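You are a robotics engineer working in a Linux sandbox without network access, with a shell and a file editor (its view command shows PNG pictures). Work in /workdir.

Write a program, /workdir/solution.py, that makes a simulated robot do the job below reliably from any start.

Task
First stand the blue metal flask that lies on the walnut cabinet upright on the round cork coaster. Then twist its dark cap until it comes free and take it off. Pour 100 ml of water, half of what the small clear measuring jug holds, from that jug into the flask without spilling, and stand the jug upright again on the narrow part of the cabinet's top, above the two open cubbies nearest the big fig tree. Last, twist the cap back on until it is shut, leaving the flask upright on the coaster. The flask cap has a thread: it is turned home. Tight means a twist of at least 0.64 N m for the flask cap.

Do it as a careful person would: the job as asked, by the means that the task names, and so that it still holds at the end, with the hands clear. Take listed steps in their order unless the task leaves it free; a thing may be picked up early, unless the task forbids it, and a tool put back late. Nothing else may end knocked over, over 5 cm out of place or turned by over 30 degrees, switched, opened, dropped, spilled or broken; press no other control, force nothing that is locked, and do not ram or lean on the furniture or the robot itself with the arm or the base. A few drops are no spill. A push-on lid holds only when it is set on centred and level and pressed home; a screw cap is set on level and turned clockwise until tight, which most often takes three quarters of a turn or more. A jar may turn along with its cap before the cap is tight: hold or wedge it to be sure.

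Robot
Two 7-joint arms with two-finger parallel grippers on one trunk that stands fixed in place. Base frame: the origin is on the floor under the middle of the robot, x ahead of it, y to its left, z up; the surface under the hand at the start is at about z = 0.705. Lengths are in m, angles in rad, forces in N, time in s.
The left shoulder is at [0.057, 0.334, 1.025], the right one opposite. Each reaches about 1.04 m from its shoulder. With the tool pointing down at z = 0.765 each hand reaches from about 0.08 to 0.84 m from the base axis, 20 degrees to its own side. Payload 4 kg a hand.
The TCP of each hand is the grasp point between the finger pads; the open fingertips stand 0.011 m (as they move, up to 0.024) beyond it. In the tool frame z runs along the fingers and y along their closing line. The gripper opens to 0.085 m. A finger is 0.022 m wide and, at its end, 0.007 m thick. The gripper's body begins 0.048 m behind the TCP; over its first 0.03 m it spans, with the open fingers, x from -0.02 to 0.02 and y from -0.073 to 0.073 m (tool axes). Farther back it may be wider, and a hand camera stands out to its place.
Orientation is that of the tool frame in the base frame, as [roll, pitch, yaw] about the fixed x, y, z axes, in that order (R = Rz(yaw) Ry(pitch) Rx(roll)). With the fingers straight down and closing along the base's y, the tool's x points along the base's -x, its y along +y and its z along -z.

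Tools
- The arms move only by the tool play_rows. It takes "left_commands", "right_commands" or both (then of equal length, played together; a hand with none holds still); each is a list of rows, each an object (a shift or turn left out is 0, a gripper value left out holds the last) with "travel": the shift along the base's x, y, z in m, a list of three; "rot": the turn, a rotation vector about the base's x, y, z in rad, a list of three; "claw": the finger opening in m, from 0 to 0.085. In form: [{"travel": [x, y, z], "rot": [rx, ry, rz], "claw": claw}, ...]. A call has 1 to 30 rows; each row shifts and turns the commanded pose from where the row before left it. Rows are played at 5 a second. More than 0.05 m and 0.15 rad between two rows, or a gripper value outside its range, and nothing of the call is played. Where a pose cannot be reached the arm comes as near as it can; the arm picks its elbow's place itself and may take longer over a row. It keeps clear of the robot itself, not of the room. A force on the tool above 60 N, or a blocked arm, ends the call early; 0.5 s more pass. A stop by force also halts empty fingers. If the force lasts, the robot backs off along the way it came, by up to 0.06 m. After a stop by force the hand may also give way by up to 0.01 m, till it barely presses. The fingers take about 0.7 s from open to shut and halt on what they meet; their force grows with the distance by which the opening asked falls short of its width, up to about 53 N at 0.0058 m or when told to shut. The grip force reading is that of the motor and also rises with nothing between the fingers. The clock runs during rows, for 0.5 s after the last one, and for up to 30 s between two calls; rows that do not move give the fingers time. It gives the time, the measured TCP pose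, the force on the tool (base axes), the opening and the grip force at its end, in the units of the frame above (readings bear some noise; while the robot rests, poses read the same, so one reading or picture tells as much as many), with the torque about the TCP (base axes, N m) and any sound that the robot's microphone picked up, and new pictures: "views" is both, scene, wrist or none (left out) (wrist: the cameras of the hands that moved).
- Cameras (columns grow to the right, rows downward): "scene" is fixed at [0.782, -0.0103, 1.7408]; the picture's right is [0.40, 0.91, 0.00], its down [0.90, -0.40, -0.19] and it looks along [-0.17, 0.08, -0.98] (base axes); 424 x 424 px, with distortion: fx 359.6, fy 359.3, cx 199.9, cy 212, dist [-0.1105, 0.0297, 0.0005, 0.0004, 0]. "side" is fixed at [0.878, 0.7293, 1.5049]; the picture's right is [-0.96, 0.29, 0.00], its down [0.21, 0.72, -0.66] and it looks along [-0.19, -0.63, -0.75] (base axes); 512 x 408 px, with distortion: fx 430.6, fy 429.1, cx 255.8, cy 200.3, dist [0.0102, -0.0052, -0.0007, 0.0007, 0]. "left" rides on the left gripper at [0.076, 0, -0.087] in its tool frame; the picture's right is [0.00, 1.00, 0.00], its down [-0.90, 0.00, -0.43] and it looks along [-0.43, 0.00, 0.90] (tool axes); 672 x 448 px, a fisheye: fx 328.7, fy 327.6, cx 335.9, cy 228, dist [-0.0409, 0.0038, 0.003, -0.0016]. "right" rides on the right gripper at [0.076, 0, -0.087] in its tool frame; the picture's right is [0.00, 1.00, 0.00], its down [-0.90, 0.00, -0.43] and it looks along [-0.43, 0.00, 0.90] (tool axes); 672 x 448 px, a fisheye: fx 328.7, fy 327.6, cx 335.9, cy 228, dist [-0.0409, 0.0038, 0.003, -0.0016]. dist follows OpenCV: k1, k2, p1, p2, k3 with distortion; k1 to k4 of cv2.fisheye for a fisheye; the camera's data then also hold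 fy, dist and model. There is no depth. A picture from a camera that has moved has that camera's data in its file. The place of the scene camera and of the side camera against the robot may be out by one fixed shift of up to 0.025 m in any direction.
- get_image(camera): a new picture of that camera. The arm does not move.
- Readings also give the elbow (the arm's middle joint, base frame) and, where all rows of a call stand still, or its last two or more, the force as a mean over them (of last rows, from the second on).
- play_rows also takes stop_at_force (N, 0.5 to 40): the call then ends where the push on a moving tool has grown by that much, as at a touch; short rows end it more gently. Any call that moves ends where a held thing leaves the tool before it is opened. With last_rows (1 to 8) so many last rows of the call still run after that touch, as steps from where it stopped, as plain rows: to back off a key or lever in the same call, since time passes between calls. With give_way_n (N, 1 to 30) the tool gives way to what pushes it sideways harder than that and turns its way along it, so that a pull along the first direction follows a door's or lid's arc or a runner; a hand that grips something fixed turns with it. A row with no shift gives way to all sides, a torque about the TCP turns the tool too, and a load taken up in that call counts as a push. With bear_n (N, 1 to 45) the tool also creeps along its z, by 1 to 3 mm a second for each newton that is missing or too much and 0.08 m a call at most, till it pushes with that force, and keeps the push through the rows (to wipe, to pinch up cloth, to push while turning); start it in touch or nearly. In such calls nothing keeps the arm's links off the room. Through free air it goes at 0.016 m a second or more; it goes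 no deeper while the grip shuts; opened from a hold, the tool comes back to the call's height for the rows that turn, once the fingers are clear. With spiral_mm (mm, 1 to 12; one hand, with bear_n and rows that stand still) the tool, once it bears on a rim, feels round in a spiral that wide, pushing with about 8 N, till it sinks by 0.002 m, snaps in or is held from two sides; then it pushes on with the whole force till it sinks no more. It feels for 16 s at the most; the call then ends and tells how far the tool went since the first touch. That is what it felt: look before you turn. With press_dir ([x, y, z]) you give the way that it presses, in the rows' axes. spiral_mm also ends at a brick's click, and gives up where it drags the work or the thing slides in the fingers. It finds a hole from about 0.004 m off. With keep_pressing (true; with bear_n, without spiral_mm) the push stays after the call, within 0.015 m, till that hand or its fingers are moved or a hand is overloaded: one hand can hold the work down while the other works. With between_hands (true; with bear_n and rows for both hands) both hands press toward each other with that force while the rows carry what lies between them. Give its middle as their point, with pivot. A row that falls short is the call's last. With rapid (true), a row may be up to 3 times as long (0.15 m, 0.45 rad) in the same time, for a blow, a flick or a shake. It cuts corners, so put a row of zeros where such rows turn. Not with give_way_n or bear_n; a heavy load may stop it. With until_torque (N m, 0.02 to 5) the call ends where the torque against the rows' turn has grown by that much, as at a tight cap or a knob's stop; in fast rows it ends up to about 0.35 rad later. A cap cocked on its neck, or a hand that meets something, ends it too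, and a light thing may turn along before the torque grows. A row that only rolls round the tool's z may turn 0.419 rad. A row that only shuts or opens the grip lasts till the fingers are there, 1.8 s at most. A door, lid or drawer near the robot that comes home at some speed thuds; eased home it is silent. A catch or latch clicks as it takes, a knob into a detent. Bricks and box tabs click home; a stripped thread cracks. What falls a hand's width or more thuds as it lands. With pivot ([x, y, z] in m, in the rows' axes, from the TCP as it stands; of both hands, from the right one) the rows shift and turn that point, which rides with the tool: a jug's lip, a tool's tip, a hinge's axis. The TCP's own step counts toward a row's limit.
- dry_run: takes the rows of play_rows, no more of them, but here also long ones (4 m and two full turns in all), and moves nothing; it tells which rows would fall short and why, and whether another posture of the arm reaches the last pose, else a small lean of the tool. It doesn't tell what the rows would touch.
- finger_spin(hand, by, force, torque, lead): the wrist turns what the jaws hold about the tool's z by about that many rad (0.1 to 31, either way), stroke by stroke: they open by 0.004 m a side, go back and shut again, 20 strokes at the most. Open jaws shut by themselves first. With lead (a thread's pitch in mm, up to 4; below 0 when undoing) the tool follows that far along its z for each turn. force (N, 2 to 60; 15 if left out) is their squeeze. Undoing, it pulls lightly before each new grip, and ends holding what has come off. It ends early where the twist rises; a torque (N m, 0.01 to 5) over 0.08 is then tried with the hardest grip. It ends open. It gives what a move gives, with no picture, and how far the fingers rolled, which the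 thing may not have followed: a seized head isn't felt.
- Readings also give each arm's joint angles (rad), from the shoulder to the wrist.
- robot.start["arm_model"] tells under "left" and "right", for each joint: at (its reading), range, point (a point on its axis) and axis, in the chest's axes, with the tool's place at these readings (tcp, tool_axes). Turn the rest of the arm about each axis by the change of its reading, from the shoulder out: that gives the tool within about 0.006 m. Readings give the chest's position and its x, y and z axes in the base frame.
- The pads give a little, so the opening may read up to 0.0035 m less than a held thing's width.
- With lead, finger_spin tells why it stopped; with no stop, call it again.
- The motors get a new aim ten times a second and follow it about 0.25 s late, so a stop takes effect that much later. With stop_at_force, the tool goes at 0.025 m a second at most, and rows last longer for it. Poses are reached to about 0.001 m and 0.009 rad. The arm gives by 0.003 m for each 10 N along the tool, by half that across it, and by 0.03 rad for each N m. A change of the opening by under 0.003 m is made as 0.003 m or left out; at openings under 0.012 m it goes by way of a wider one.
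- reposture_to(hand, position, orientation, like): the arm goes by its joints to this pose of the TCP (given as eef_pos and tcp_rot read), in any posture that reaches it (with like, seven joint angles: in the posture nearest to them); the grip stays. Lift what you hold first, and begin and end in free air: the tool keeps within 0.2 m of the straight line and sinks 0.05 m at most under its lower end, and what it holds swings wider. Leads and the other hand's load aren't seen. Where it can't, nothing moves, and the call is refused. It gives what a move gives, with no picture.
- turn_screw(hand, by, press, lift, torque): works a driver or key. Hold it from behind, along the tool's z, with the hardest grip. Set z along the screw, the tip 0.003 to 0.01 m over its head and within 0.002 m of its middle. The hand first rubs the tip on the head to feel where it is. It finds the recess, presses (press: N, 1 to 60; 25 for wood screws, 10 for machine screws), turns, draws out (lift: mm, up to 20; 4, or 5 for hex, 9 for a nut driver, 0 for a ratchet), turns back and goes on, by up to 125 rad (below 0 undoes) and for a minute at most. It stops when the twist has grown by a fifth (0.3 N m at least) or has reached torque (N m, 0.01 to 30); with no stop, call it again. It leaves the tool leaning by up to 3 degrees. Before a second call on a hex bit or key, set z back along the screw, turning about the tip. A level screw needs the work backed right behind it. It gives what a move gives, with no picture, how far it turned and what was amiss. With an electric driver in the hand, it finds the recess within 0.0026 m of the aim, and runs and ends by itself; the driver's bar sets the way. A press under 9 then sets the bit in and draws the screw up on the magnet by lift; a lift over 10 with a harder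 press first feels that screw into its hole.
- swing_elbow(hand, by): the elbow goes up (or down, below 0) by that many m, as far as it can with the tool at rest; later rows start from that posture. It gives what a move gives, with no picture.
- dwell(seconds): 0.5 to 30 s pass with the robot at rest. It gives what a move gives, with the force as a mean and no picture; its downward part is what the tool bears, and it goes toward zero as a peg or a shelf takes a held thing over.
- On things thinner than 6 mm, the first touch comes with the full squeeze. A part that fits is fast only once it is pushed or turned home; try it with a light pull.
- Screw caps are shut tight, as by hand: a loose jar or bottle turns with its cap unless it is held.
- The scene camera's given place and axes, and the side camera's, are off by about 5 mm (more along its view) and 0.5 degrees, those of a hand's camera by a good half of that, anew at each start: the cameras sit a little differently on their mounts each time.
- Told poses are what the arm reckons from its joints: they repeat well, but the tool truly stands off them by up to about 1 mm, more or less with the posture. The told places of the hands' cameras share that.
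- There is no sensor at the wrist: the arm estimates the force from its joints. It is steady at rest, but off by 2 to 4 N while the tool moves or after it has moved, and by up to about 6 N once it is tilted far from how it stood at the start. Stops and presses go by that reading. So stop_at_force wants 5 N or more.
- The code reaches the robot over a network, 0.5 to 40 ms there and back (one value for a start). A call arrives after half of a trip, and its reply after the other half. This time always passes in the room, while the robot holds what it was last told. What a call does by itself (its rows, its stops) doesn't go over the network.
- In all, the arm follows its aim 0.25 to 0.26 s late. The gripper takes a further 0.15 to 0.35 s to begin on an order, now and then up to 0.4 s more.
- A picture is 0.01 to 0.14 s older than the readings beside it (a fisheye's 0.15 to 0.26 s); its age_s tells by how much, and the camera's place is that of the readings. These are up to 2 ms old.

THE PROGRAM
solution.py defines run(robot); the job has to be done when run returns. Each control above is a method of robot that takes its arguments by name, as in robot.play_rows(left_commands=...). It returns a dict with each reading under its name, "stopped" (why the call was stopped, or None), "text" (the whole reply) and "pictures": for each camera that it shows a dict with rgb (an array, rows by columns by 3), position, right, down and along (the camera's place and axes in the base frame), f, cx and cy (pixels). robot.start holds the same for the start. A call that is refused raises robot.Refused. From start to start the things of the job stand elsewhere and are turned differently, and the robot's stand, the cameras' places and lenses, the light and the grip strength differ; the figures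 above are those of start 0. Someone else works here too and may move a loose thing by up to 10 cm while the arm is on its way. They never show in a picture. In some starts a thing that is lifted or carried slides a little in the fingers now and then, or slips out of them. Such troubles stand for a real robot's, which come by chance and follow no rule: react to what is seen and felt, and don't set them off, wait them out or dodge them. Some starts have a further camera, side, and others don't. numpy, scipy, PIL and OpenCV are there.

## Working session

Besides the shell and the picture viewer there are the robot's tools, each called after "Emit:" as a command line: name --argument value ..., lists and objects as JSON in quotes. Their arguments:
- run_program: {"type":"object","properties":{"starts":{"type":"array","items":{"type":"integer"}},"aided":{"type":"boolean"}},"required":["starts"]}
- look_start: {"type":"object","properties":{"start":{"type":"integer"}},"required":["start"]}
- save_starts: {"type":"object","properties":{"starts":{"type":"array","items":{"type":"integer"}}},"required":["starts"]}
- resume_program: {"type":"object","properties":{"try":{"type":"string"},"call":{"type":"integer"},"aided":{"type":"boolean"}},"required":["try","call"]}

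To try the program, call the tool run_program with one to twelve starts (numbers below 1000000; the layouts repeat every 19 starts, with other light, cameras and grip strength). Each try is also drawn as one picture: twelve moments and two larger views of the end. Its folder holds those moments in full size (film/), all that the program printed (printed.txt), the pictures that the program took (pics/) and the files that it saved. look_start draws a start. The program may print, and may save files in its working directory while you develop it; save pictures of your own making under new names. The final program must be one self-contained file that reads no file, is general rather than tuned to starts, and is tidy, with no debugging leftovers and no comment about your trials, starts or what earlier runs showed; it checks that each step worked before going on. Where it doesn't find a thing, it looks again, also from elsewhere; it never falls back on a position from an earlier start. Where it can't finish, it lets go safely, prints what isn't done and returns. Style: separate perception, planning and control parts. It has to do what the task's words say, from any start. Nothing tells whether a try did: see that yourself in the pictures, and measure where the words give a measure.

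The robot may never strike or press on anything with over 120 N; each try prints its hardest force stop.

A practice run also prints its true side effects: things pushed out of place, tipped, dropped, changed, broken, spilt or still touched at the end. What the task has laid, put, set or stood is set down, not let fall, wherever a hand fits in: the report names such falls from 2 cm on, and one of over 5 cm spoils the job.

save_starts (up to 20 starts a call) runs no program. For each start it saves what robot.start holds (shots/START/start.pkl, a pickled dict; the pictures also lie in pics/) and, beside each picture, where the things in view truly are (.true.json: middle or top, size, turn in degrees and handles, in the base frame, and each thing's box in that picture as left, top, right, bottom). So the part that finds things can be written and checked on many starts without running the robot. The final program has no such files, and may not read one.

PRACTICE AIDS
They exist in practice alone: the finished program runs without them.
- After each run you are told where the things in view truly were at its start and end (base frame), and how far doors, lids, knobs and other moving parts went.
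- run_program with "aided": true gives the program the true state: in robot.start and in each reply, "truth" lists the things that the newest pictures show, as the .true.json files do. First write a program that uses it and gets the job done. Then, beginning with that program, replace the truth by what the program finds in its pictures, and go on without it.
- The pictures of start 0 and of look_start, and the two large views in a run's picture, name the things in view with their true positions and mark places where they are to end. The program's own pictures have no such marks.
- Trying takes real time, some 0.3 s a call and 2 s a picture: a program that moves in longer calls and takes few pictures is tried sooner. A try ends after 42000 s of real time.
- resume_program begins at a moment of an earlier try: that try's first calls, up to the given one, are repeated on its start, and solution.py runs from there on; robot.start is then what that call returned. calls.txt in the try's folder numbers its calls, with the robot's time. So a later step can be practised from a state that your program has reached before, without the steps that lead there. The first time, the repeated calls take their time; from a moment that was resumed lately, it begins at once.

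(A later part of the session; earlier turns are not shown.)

```bash
cd /workdir && ls -la . src dev runs && wc -l src/*.py dev/*.py && cat build.sh
```

```text
.:
total 132
drwxr-xr-x 10 agent agent  4096 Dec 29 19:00 .
drwxr-xr-x 22 root  root   4096 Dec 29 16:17 ..
drwxr-xr-x  2 agent agent  4096 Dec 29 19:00 __pycache__
-rwxr-xr-x  1 agent agent   374 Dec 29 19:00 build.sh
-rw-r--r--  1 agent agent   597 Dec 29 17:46 crop.py
drwxr-xr-x  2 agent agent  4096 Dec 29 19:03 dev
-rw-r--r--  1 agent agent   505 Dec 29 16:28 lst.py
-rw-r--r--  1 agent agent   573 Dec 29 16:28 mont.py
drwxr-xr-x  2 agent agent  4096 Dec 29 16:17 pics
drwxr-xr-x 14 agent agent  4096 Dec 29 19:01 runs
drwxr-xr-x 22 agent agent  4096 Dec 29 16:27 shots
-rw-r--r--  1 agent agent 61734 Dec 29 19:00 solution.py
drwxr-xr-x  2 agent agent  4096 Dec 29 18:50 src
drwxr-xr-x  3 agent agent  4096 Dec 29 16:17 start0
-rw-r--r--  1 agent agent   699 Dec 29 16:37 tile.py
drwxr-xr-x  2 agent agent  4096 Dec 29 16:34 v

dev:
total 72
drwxr-xr-x  2 agent agent 4096 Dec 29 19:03 .
drwxr-xr-x 10 agent agent 4096 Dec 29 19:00 ..
-rw-r--r--  1 agent agent 3555 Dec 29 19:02 aided.py
-rw-r--r--  1 agent agent 2564 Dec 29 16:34 cam.py
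-rw-r--r--  1 agent agent  735 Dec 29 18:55 data.py
-rw-r--r--  1 agent agent  984 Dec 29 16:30 e1.py
-rw-r--r--  1 agent agent 1611 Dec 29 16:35 e2.py
-rw-r--r--  1 agent agent 1339 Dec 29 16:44 e3.py
-rw-r--r--  1 agent agent  718 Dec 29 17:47 e4.py
-rw-r--r--  1 agent agent 1922 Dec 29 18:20 e5.py
-rw-r--r--  1 agent agent 1993 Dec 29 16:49 ex.py
-rw-r--r--  1 agent agent 1980 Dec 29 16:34 kin.py
-rw-r--r--  1 agent agent 2479 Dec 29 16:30 lib0.py
-rw-r--r--  1 agent agent 5196 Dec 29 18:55 mock.py
-rwxr-xr-x  1 agent agent  273 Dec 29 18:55 mocks.sh
-rw-r--r--  1 agent agent 3049 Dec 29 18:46 study.py
-rw-r--r--  1 agent agent 1401 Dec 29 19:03 why.py

runs:
total 56
drwxr-xr-x 14 agent agent 4096 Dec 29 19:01 .
drwxr-xr-x 10 agent agent 4096 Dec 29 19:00 ..
drwxr-xr-x  4 agent agent 4096 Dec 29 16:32 002_start0
drwxr-xr-x  4 agent agent 4096 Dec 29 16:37 003_start0
drwxr-xr-x  4 agent agent 4096 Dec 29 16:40 004_start0
drwxr-xr-x  4 agent agent 4096 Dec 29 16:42 005_start0
drwxr-xr-x  4 agent agent 4096 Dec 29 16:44 006_start0
drwxr-xr-x  4 agent agent 4096 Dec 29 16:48 007_start0
drwxr-xr-x  4 agent agent 4096 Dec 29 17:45 008_start0
drwxr-xr-x  4 agent agent 4096 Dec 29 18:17 009_start0
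drwxr-xr-x  4 agent agent 4096 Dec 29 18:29 010_start0
drwxr-xr-x  4 agent agent 4096 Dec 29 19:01 011_start19
drwxr-xr-x  4 agent agent 4096 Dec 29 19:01 011_start21
drwxr-xr-x  4 agent agent 4096 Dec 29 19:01 011_start24

src:
total 80
drwxr-xr-x  2 agent agent  4096 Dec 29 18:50 .
drwxr-xr-x 10 agent agent  4096 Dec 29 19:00 ..
-rw-r--r--  1 agent agent   379 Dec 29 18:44 00_head.py
-rw-r--r--  1 agent agent  6078 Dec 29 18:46 10_geometry.py
-rw-r--r--  1 agent agent 13847 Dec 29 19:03 30_plan.py
-rw-r--r--  1 agent agent 14457 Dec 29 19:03 35_moves.py
-rw-r--r--  1 agent agent  5891 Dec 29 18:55 40_control.py
-rw-r--r--  1 agent agent 19302 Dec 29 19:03 50_job.py
   13 src/00_head.py
  186 src/10_geometry.py
  265 src/30_plan.py
  253 src/35_moves.py
  130 src/40_control.py
  397 src/50_job.py
   59 dev/aided.py
   48 dev/cam.py
   10 dev/data.py
   25 dev/e1.py
   26 dev/e2.py
   20 dev/e3.py
   13 dev/e4.py
   28 dev/e5.py
   39 dev/ex.py
   34 dev/kin.py
   48 dev/lib0.py
   65 dev/mock.py
   40 dev/study.py
   21 dev/why.py
 1720 total
#!/bin/bash
# build.sh [dev files..] : solution.py = src parts (+ dev parts)
cd /workdir; python3 - "$@" <<'P'
import sys,glob
parts=sorted(glob.glob('src/[0-9]*.py'))+sys.argv[1:]
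open('solution.py','w').write('\n\n\n'.join(open(p).read().strip('\n') for p in parts).replace('Rotation\n\n\n#','Rotation\n\n#')+'\n')
P
python3 -m py_compile solution.py && wc -l solution.py
```

```bash
cd /workdir && cat src/00_head.py src/10_geometry.py src/30_plan.py
```

```text
"""Stand the flask on the coaster, open it, pour 100 ml from the jug into it, put the jug away, shut the flask.

Parts: measures and geometry, perception, planning, control, and the job itself.
"""
import copy
import itertools

import cv2
import numpy as np
from scipy import ndimage
from scipy.optimize import brentq, least_squares
from scipy.spatial.transform import Rotation

# ----------------------------------------------------------------------------------------------
# Measures of the things (m) and geometry
# ----------------------------------------------------------------------------------------------

HANDS = ("left", "right")
UP = np.array([0.0, 0.0, 1.0])
TOP_Z = 0.705
FULL_OPEN = 0.085

COASTER_R, COASTER_H = 0.050, 0.006
FLASK_R, FLASK_H = 0.033, 0.2215
SHOULDER_H, MOUTH_H, NECK_R = 0.180, 0.203, 0.028
CAP_H = 0.041

# Jug frame: origin in the middle of its foot, x toward the spout, z up.
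JUG_H, JUG_FOOT_R, JUG_RIM_R = 0.145, 0.046, 0.058
JUG_LIP = np.array([0.071, 0.0, JUG_H])
HANDLE_X = -0.095

rad = np.radians

# The hand's camera in the tool frame.
CAMERA_AT, CAMERA_DIP = np.array([0.076, 0.0, -0.087]), rad(25.5)
CAMERA_ALONG = np.array([-np.sin(CAMERA_DIP), 0.0, np.cos(CAMERA_DIP)])


def other(hand):
    return HANDS[1 - HANDS.index(hand)]


def unit(v):
    return np.asarray(v, float) / np.linalg.norm(v, axis=-1, keepdims=True)


def level(yaw):
    """Horizontal unit vector with this bearing."""
    return np.array([np.cos(yaw), np.sin(yaw), 0.0])


def bearing(v):
    return float(np.arctan2(v[1], v[0]))


def wrap(angle):
    return (angle + np.pi) % (2 * np.pi) - np.pi


def turn(x=0.0, y=0.0, z=0.0):
    return Rotation.from_rotvec([x, y, z]).as_matrix()


def pose(p=(0.0, 0.0, 0.0), R=np.eye(3)):
    T = np.eye(4)
    T[:3, :3], T[:3, 3] = R, p
    return T


def inverse(T):
    return pose(-T[:3, :3].T @ T[:3, 3], T[:3, :3].T)


def apply(T, points):
    """Points (n, 3) or one point under one pose or a stack of poses."""
    points = np.asarray(points, float)
    moved = points @ np.swapaxes(T[..., :3, :3], -1, -2)
    return moved + (T[..., :3, 3] if points.ndim == 1 else T[..., None, :3, 3])


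def shifted(T, shift):
    return pose(T[:3, 3] + shift, T[:3, :3])


def backed(T, distance):
    """A tool pose drawn back along its fingers."""
    return shifted(T, -distance * T[:3, 2])


def facing(yaw, pitch, roll=0.0):
    """Tool axes with the fingers at this bearing and dip; without roll the camera is on top."""
    return turn(z=yaw) @ turn(y=pitch) @ np.array([[0.0, 0, 1], [0, -1, 0], [1, 0, 0]]) @ turn(z=roll)


def rotation_between(A, B):
    return Rotation.from_matrix(B[:3, :3] @ A[:3, :3].T).as_rotvec()


def gap(A, B):
    """Distance and angle between two poses."""
    return np.linalg.norm(B[:3, 3] - A[:3, 3]), np.linalg.norm(rotation_between(A, B))


def between(A, B, fractions):
    fractions = np.asarray(fractions, float)[:, None]
    out = np.tile(np.eye(4), (len(fractions), 1, 1))
    out[:, :3, :3] = Rotation.from_rotvec(fractions * rotation_between(A, B)).as_matrix() @ A[:3, :3]
    out[:, :3, 3] = A[:3, 3] + fractions * (B[:3, 3] - A[:3, 3])
    return out


def densify(keys, step, swing):
    """Poses through the keys, the first included, no further apart than step and swing."""
    out = [keys[0][None]]
    for A, B in zip(keys, keys[1:]):
        distance, angle = gap(A, B)
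        n = max(1, int(np.ceil(max(distance / step, angle / swing))))
        out.append(between(A, B, np.arange(1, n + 1) / n))
    return np.concatenate(out)


def sweep(A, B, long_way=False):
    """Keys from A to B on which the fingers swing the short way while the tool rolls about them."""
    axis = np.cross(A[:3, 2], B[:3, 2])
    swing = axis / max(np.linalg.norm(axis), 1e-9) * np.arctan2(np.linalg.norm(axis), A[:3, 2] @ B[:3, 2])
    roll = bearing((turn(*swing) @ A[:3, :3]).T @ B[:3, 0])
    roll -= long_way * np.copysign(2 * np.pi, roll)
    return [pose(A[:3, 3] + f * (B[:3, 3] - A[:3, 3]), turn(*f * swing) @ A[:3, :3] @ turn(z=f * roll))
            for f in np.linspace(0, 1, 7)]


def standing(foot, yaw=0.0):
    return pose(foot, turn(z=yaw))


def at_height(T, z):
    return shifted(T, (z - T[2, 3]) * UP)


def lean(T):
    return float(np.arccos(np.clip(T[2, 2], -1, 1)))


def ring(radius, z, angles):
    angles = np.asarray(angles, float)
    return np.stack([radius * np.cos(angles), radius * np.sin(angles), z + 0 * angles], -1)


def around(n):
    return np.arange(n) * 2 * np.pi / n


def jug_radius(z):
    return JUG_FOOT_R + (JUG_RIM_R - JUG_FOOT_R) * z / JUG_H




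class Cabinet:
    """The L-shaped top: origin in the middle of its narrow part, back toward the wall, left along the wall."""

    HALF_DEPTH, HALF_LENGTH, WING_DEPTH, WING_USED = 0.187, 0.33, 0.79, 0.30

    def __init__(self, origin, back, clutter=()):
        self.origin, self.back, self.left = origin, back, np.cross(UP, back)
        far_corner = self.point(-0.03, -self.HALF_LENGTH - self.WING_USED - 0.25)
        self.clutter = np.array([(*far_corner[:2], 0.23, TOP_Z + 0.5), (0.0, 0.0, 0.15, 2.0), *clutter])

    def point(self, back, left):
        return self.origin + np.multiply.outer(back, self.back) + np.multiply.outer(left, self.left)

    def margin(self, points, narrow_only=False):
        """How far points lie inside the outline of the top's part that is in use."""
        u, v = (points - self.origin) @ self.back, (points - self.origin) @ self.left
        end = self.HALF_LENGTH + (0 if narrow_only else self.WING_USED)
        strip = np.minimum(self.HALF_DEPTH - np.abs(u), np.minimum(self.HALF_LENGTH - v, v + end))
        if narrow_only:
            return strip
        wing = np.min([self.HALF_DEPTH - u, u - self.HALF_DEPTH + self.WING_DEPTH, -self.HALF_LENGTH - v, v + end], 0)
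        return np.maximum(strip, wing)

    def spots(self, margin, narrow_only=False, step=0.05):
        grid = self.point(*np.meshgrid(np.arange(-0.6, 0.2, step), np.arange(-0.7, 0.35, step))).reshape(-1, 3)
        return grid[self.margin(grid, narrow_only) >= margin]


class World:
    """Where the things are. A thing that is in a hand, or left out of a plan, is None."""

    def __init__(self, cabinet):
        self.cabinet = cabinet
        self.coaster = self.flask = self.jug = None
        self.capped = True

    def but(self, **changes):
        changed = copy.copy(self)
        changed.__dict__.update(changes)
        return changed
# ----------------------------------------------------------------------------------------------
# Planning: kinematics, clearance and the choice of postures
# ----------------------------------------------------------------------------------------------

class Chain:
    """Kinematics of one arm, on stacks of postures."""

    SWIVELS = rad([0, -25, 25, -50, 50, -75, 75])

    def __init__(self, start, hand):
        model = start["arm_model"][hand]
        axes, origin = np.array(start["chest axes"], float).T, np.array(start["chest position"], float)
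        self.at = np.array(model["at"])
        self.low, self.high = np.array(model["range"]).T
        self.points = np.array(model["point"]) @ axes.T + origin
        self.axes = unit(np.array(model["axis"]) @ axes.T)
        tool_axes = Rotation.from_matrix(axes @ np.array(model["tool_axes"]).T).as_matrix()
        self.tool = pose(axes @ np.array(model["tcp"]) + origin, tool_axes)
        self.cross = np.array([np.cross(np.eye(3), a) for a in self.axes])
        tool, points, straight = (x[0] for x in self.forward(np.zeros((1, 7))))
        self.straight_tool, self.signs = tool[:3, :3], np.sign(straight[::2, 2])
        self.shoulder = np.array([*points[0, :2], points[1, 2]])
        self.inward = -np.sign(self.shoulder[1])
        self.upper, self.fore, self.wrist = np.diff([*points[1::2, 2], tool[2, 3]])

    def forward(self, q):
        """Tool poses, and a point on and the direction of each joint's axis."""
        angles, n = q - self.at, len(q)
        R, t = np.tile(np.eye(3), (n, 1, 1)), np.zeros((n, 3))
        points, axes = np.empty((n, 7, 3)), np.empty((n, 7, 3))
        for i, K in enumerate(self.cross):
            points[:, i], axes[:, i] = R @ self.points[i] + t, R @ self.axes[i]
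            a = angles[:, i, None, None]
            R = R @ (np.eye(3) + np.sin(a) * K + (1 - np.cos(a)) * (K @ K))
            t = points[:, i] - R @ self.points[i]
        T = np.tile(np.eye(4), (n, 1, 1))
        T[:, :3, :3], T[:, :3, 3] = R, t
        return T @ self.tool, points, axes

    def solve(self, q, goals, rounds=3):
        """Least joint motion toward the goals, as the robot makes it; also the miss and the joints' places."""
        for k in range(rounds + 1):
            T, points, axes = self.forward(q)
            E = goals[..., :3, :3] @ np.swapaxes(T[:, :3, :3], 1, 2)
            spin = 0.5 * np.stack([E[:, 2, 1] - E[:, 1, 2], E[:, 0, 2] - E[:, 2, 0], E[:, 1, 0] - E[:, 0, 1]], 1)
            error = np.concatenate([goals[..., :3, 3] - T[:, :3, 3], 0.3 * spin], 1)
            if k == rounds:
                return q, np.linalg.norm(error, axis=1) + (np.trace(E, axis1=1, axis2=2) < 1), points
            Jt = np.concatenate([np.cross(axes, T[:, None, :3, 3] - points), 0.3 * axes], 2)
            step = (Jt @ np.linalg.solve(np.swapaxes(Jt, 1, 2) @ Jt + 2e-5 * np.eye(6), error[..., None]))[..., 0]
            step *= np.minimum(1, 0.4 / np.maximum(np.abs(step).max(1, keepdims=True), 1e-9))
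            q = np.clip(q + step, self.low, self.high)

    def stretch(self, T):
        """Distance from the shoulder to the wrist."""
        return np.linalg.norm(T[..., :3, 3] - self.wrist * T[..., :3, 2] - self.shoulder, axis=-1)

    def postures(self, T):
        """Postures that reach a pose: several places of the elbow, with either set of the wrist."""
        line = T[:3, 3] - self.wrist * T[:3, 2] - self.shoulder
        span = np.clip(np.linalg.norm(line), 0.15, self.upper + self.fore - 1e-3)
        line = unit(line)
        side = unit(np.cross(UP, line))
        along = (self.upper ** 2 - self.fore ** 2 + span ** 2) / (2 * span)
        found = []
        for swivel in self.SWIVELS:
            out = np.cos(swivel) * np.cross(line, side) + np.sin(swivel) * side
            elbow = along * line + np.sqrt(self.upper ** 2 - along ** 2) * out
            a1, q2 = bearing(elbow), np.arccos(elbow[2] / self.upper)
            R = turn(z=a1) @ turn(y=q2)
            fore = R.T @ unit(span * line - elbow)
            a3, q4 = bearing(fore), np.arccos(np.clip(fore[2], -1, 1))
            M = (R @ turn(z=a3) @ turn(y=q4)).T @ T[:3, :3] @ self.straight_tool.T
            for flip in (1, -1):
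                a5, a7 = bearing(flip * M[:2, 2]), np.arctan2(flip * M[2, 1], -flip * M[2, 0])
                q1, q3, q5, q7 = self.signs * [a1, a3, a5, a7]
                found.append([q1, q2, q3, q4, q5, flip * np.arccos(np.clip(M[2, 2], -1, 1)), q7])
        q, miss, _ = self.solve(np.clip(found, self.low, self.high), T, 5)
        return q[miss < 1e-3]

    def crossing(self, joints):
        """How far the elbow stands out toward the other arm."""
        side = unit(np.cross(UP, joints[:, 5] - self.shoulder))
        return self.inward * ((joints[:, 3] - self.shoulder) * side).sum(1) - 0.05

    def slack(self, q):
        """Angle left to the nearest joint stop."""
        return np.minimum(q - self.low, self.high - q).min(-1)


def balls(centres, radius):
    centres = np.atleast_2d(np.asarray(centres, float))
    return np.column_stack([centres, np.broadcast_to(radius, len(centres))])


def moved_balls(T, shape):
    return balls(apply(T, shape[:, :3]), shape[:, 3])


def hand_shape(opening):
    """Balls that cover the hand, in the tool frame."""
    y, out = opening / 2, 0.013 * (1 - (opening / FULL_OPEN) ** 2)
    paired = [(0, y + 0.004, out + 0.003, 0.012), (0, y + 0.010, out - 0.025, 0.016),
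              (0, 0.7 * y + 0.027, -0.050, 0.019), (0, 0.3 * y + 0.035, -0.085, 0.019), (0.050, 0.024, -0.153, 0.029)]
    single = [(0, 0, -0.075, 0.026), (0, 0, -0.125, 0.040), (0, 0, -0.165, 0.040), (0, 0, -0.21, 0.040),
              (0, 0, -0.26, 0.042), (0.079, 0, -0.100, 0.023), (-0.042, 0, -0.105, 0.025)]
    return np.array(single + [(x, s * y, z, r) for x, y, z, r in paired for s in (1, -1)])


def arm_balls(joints):
    """Centres and radii of balls along the upper arm and the forearm."""
    shoulder, elbow, wrist = (joints[..., i, None, :] for i in (1, 3, 5))
    f, g = np.linspace(0.2, 1, 6)[:, None], np.linspace(0.2, 1, 5)[:, None]
    centres = np.concatenate([shoulder + f * (elbow - shoulder), elbow + g * (wrist - elbow)], -2)
    return centres, np.array([0.055] * 5 + [0.068] + [0.05] * 4 + [0.06])


def arm_bodies(chain, postures, opening, load=None):
    """Balls that cover a whole arm with its hand and load, in one posture or in several."""
    tools, joints, _ = chain.forward(np.atleast_2d(postures))
    riding = hand_shape(opening) if load is None else np.concatenate([hand_shape(opening), load])
    return np.concatenate([part for T, j in zip(tools, joints) for part in (balls(*arm_balls(j)), moved_balls(T, riding))])


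SHAPES = {
    "flask": balls([(0, 0, z) for z in np.linspace(0.02, FLASK_H - 0.02, 7)], 0.039),
    "cap": balls(np.concatenate([ring(0.02, z, around(6)) for z in (0.012, CAP_H - 0.012)]), 0.016),
    "jug": balls(np.concatenate([ring(jug_radius(z) - 0.010, z, around(12)) for z in np.linspace(0.011, 0.137, 6)]
                                + [[(HANDLE_X, 0, z) for z in (0.04, 0.065, 0.09, 0.115)]]
                                + [[(-0.078, 0, 0.127), (0.060, 0, 0.136)]]), 0.012),
}


def posts_of(world):
    """What stands or lies on the top, as upright posts: x, y, radius and the height of the upper end."""
    posts = list(world.cabinet.clutter)
    if world.flask is not None and lean(world.flask) > rad(45):
        posts += [(*apply(world.flask, (0, 0, z))[:2], 0.036, TOP_Z + 2 * FLASK_R) for z in np.linspace(0.02, 0.2, 7)]
    elif world.flask is not None:
        x, y, z = world.flask[:3, 3]
        posts += [(x, y, FLASK_R, z + (FLASK_H if world.capped else SHOULDER_H)), (x, y, NECK_R, z + MOUTH_H)]
    if world.jug is not None:
        parts = [(0.0, JUG_RIM_R, JUG_H), (0.045, 0.027, JUG_H), (-0.07, 0.013, 0.137), (-0.089, 0.014, 0.137)]
        posts += [(*apply(world.jug, (x, 0, 0))[:2], r, TOP_Z + h) for x, r, h in parts]
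    return np.array(posts)


class Room:
    """What a moving arm has to stay clear of: the wall, the top, the things on it and the other arm."""

    def __init__(self, world, bodies=None):
        self.cabinet, self.posts, self.bodies = world.cabinet, posts_of(world), bodies
        self.wall = world.cabinet.HALF_DEPTH

    def clearance(self, centres, radii, above_top=True):
        """Least gap of each set of balls (..., n, 3)."""
        free = self.wall - (centres - self.cabinet.origin) @ self.cabinet.back
        if above_top:
            free = np.minimum(free, centres[..., 2] - TOP_Z + 0.005)
        x, y, radius, top = self.posts.T
        out, over = np.hypot(centres[..., :1] - x, centres[..., 1:2] - y) - radius, centres[..., 2:] - top
        free = np.minimum(free, np.where((out > 0) & (over > 0), np.hypot(out, over), np.maximum(out, over)).min(-1))
        if self.bodies is not None:
            c = self.bodies[:, :3]
            squares = (centres ** 2).sum(-1)[..., None] - 2 * centres @ c.T + (c ** 2).sum(-1)
            free = np.minimum(free, (np.sqrt(np.maximum(squares, 0)) - self.bodies[:, 3]).min(-1))
        return (free - radii).min(-1)

    def arm_clearance(self, joints):
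        return self.clearance(*arm_balls(joints)) - 0.015


class Leg:
    """A stretch of tool poses, with the balls that ride on the tool and the room they move in.

    The hand and the load may have rooms of their own, which leave out what they are meant to come close to.
    An escape may begin closer to things than a route otherwise may, as long as it comes no closer.
    """

    def __init__(self, keys, room, opening, load=None, hand_room=None, load_room=None, aloft=True, escape=False):
        self.keys, self.opening, self.load, self.aloft, self.escape = list(keys), opening, load, aloft, escape
        self.room, self.hand_room, self.load_room = room, hand_room or room, load_room or room

    def reversed(self):
        back = copy.copy(self)
        back.keys = self.keys[::-1]
        return back

    def tool_clearance(self, poses):
        parts = [(hand_shape(self.opening), self.hand_room, True), (self.load, self.load_room, self.aloft)]
        gaps = [room.clearance(apply(poses, shape[:, :3]), shape[:, 3], aloft) for shape, room, aloft in parts
                if shape is not None]
        return min(g.min() + self.escape * np.clip(0.013 - g[0], 0, 0.015) for g in gaps)


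class Route:
    """Legs that one arm goes through without a change of posture, and how well it can."""

    MIN_GAP, GOOD_GAP, MIN_SLACK, GOOD_SLACK = 0.010, 0.04, 0.08, 0.3

    def __init__(self, legs, cost=0.0, least_bend=0.0, **details):
        self.legs, self.cost, self.least_bend = legs, cost, least_bend
        self.__dict__.update(details)
        self.postures = self.score = self.away = None

    @property
    def start(self):
        return self.legs[0].keys[0]

    def after(self, leg, **details):
        self.legs = [leg, *self.legs]
        self.__dict__.update(details)
        return self

    def reversed(self):
        back = copy.copy(self)
        back.legs, back.postures = [leg.reversed() for leg in self.legs[::-1]], self.postures[::-1]
        return back

    def rate(self, chain, starts=None, near=None):
        """Picks the best first posture, out of the given ones or of all; False if none gets through."""
        spare = chain.upper + chain.fore - max(chain.stretch(np.array(leg.keys)).max() for leg in self.legs)
        if spare < 0.003:
            return False
        tool_gap, paths = self.GOOD_GAP, []
        for leg in self.legs:
            paths.append(densify(leg.keys, 0.035, 0.16))
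            tool_gap = min(tool_gap, leg.tool_clearance(paths[-1]))
            if tool_gap < self.MIN_GAP:
                return False
        q = chain.postures(self.start) if starts is None else np.atleast_2d(starts)
        if not len(q):
            return False
        trace, gaps, fits = [q], [self.legs[0].room.arm_clearance(chain.forward(q)[1])], np.ones(len(q), bool)
        crossing = np.zeros(len(q))
        for leg, path in zip(self.legs, paths):
            for T in path:
                q, miss, joints = chain.solve(q, T)
                fits &= (miss < 1.5e-3) & (np.abs(q - trace[-1]).max(1) < 0.6)
                if not fits.any():
                    return False
                crossing = np.maximum(crossing, chain.crossing(joints))
                trace.append(q)
                gaps.append(leg.room.arm_clearance(joints))
        trace, gaps = np.array(trace), np.array(gaps)
        slacks, jumps, bend = chain.slack(trace), np.abs(np.diff(trace, axis=0)).max(2), np.abs(trace[..., 5]).min(0)
        begun = starts is not None
        fits &= gaps.min(0) > np.minimum(self.MIN_GAP, gaps[0] - 0.003 if begun else 1)
        fits &= slacks.min(0) > np.minimum(self.MIN_SLACK, slacks[0] - 0.01 if begun else 1)
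        fits &= bend >= self.least_bend
        if not fits.any():
            return False
        score = ((tool_gap + np.minimum(gaps.min(0), self.GOOD_GAP)) / self.GOOD_GAP + min(spare / 0.03, 1)
                 + np.minimum(slacks.min(0) / self.GOOD_SLACK, 1) - np.maximum(0.4 - bend, 0) - 3 * crossing
                 - 0.05 * (jumps + 5 * np.maximum(jumps - 0.3, 0)).sum(0))
        away = np.zeros(len(q)) if near is None else 0.08 * np.abs(trace[0] - near).sum(1)
        k = np.argmax(np.where(fits, score - away, -np.inf))
        self.postures, self.score, self.away = trace[:, k], score[k] - self.cost, away[k]
        return True


def best_routes(chain, routes, starts=None, near=None, enough=6):
    """The first few routes that can be gone, best first; the routes come in order of preference."""
    good = list(itertools.islice((r for r in routes if r.rate(chain, starts, near)), enough))
    return sorted(good, key=lambda route: route.away - route.score)
```

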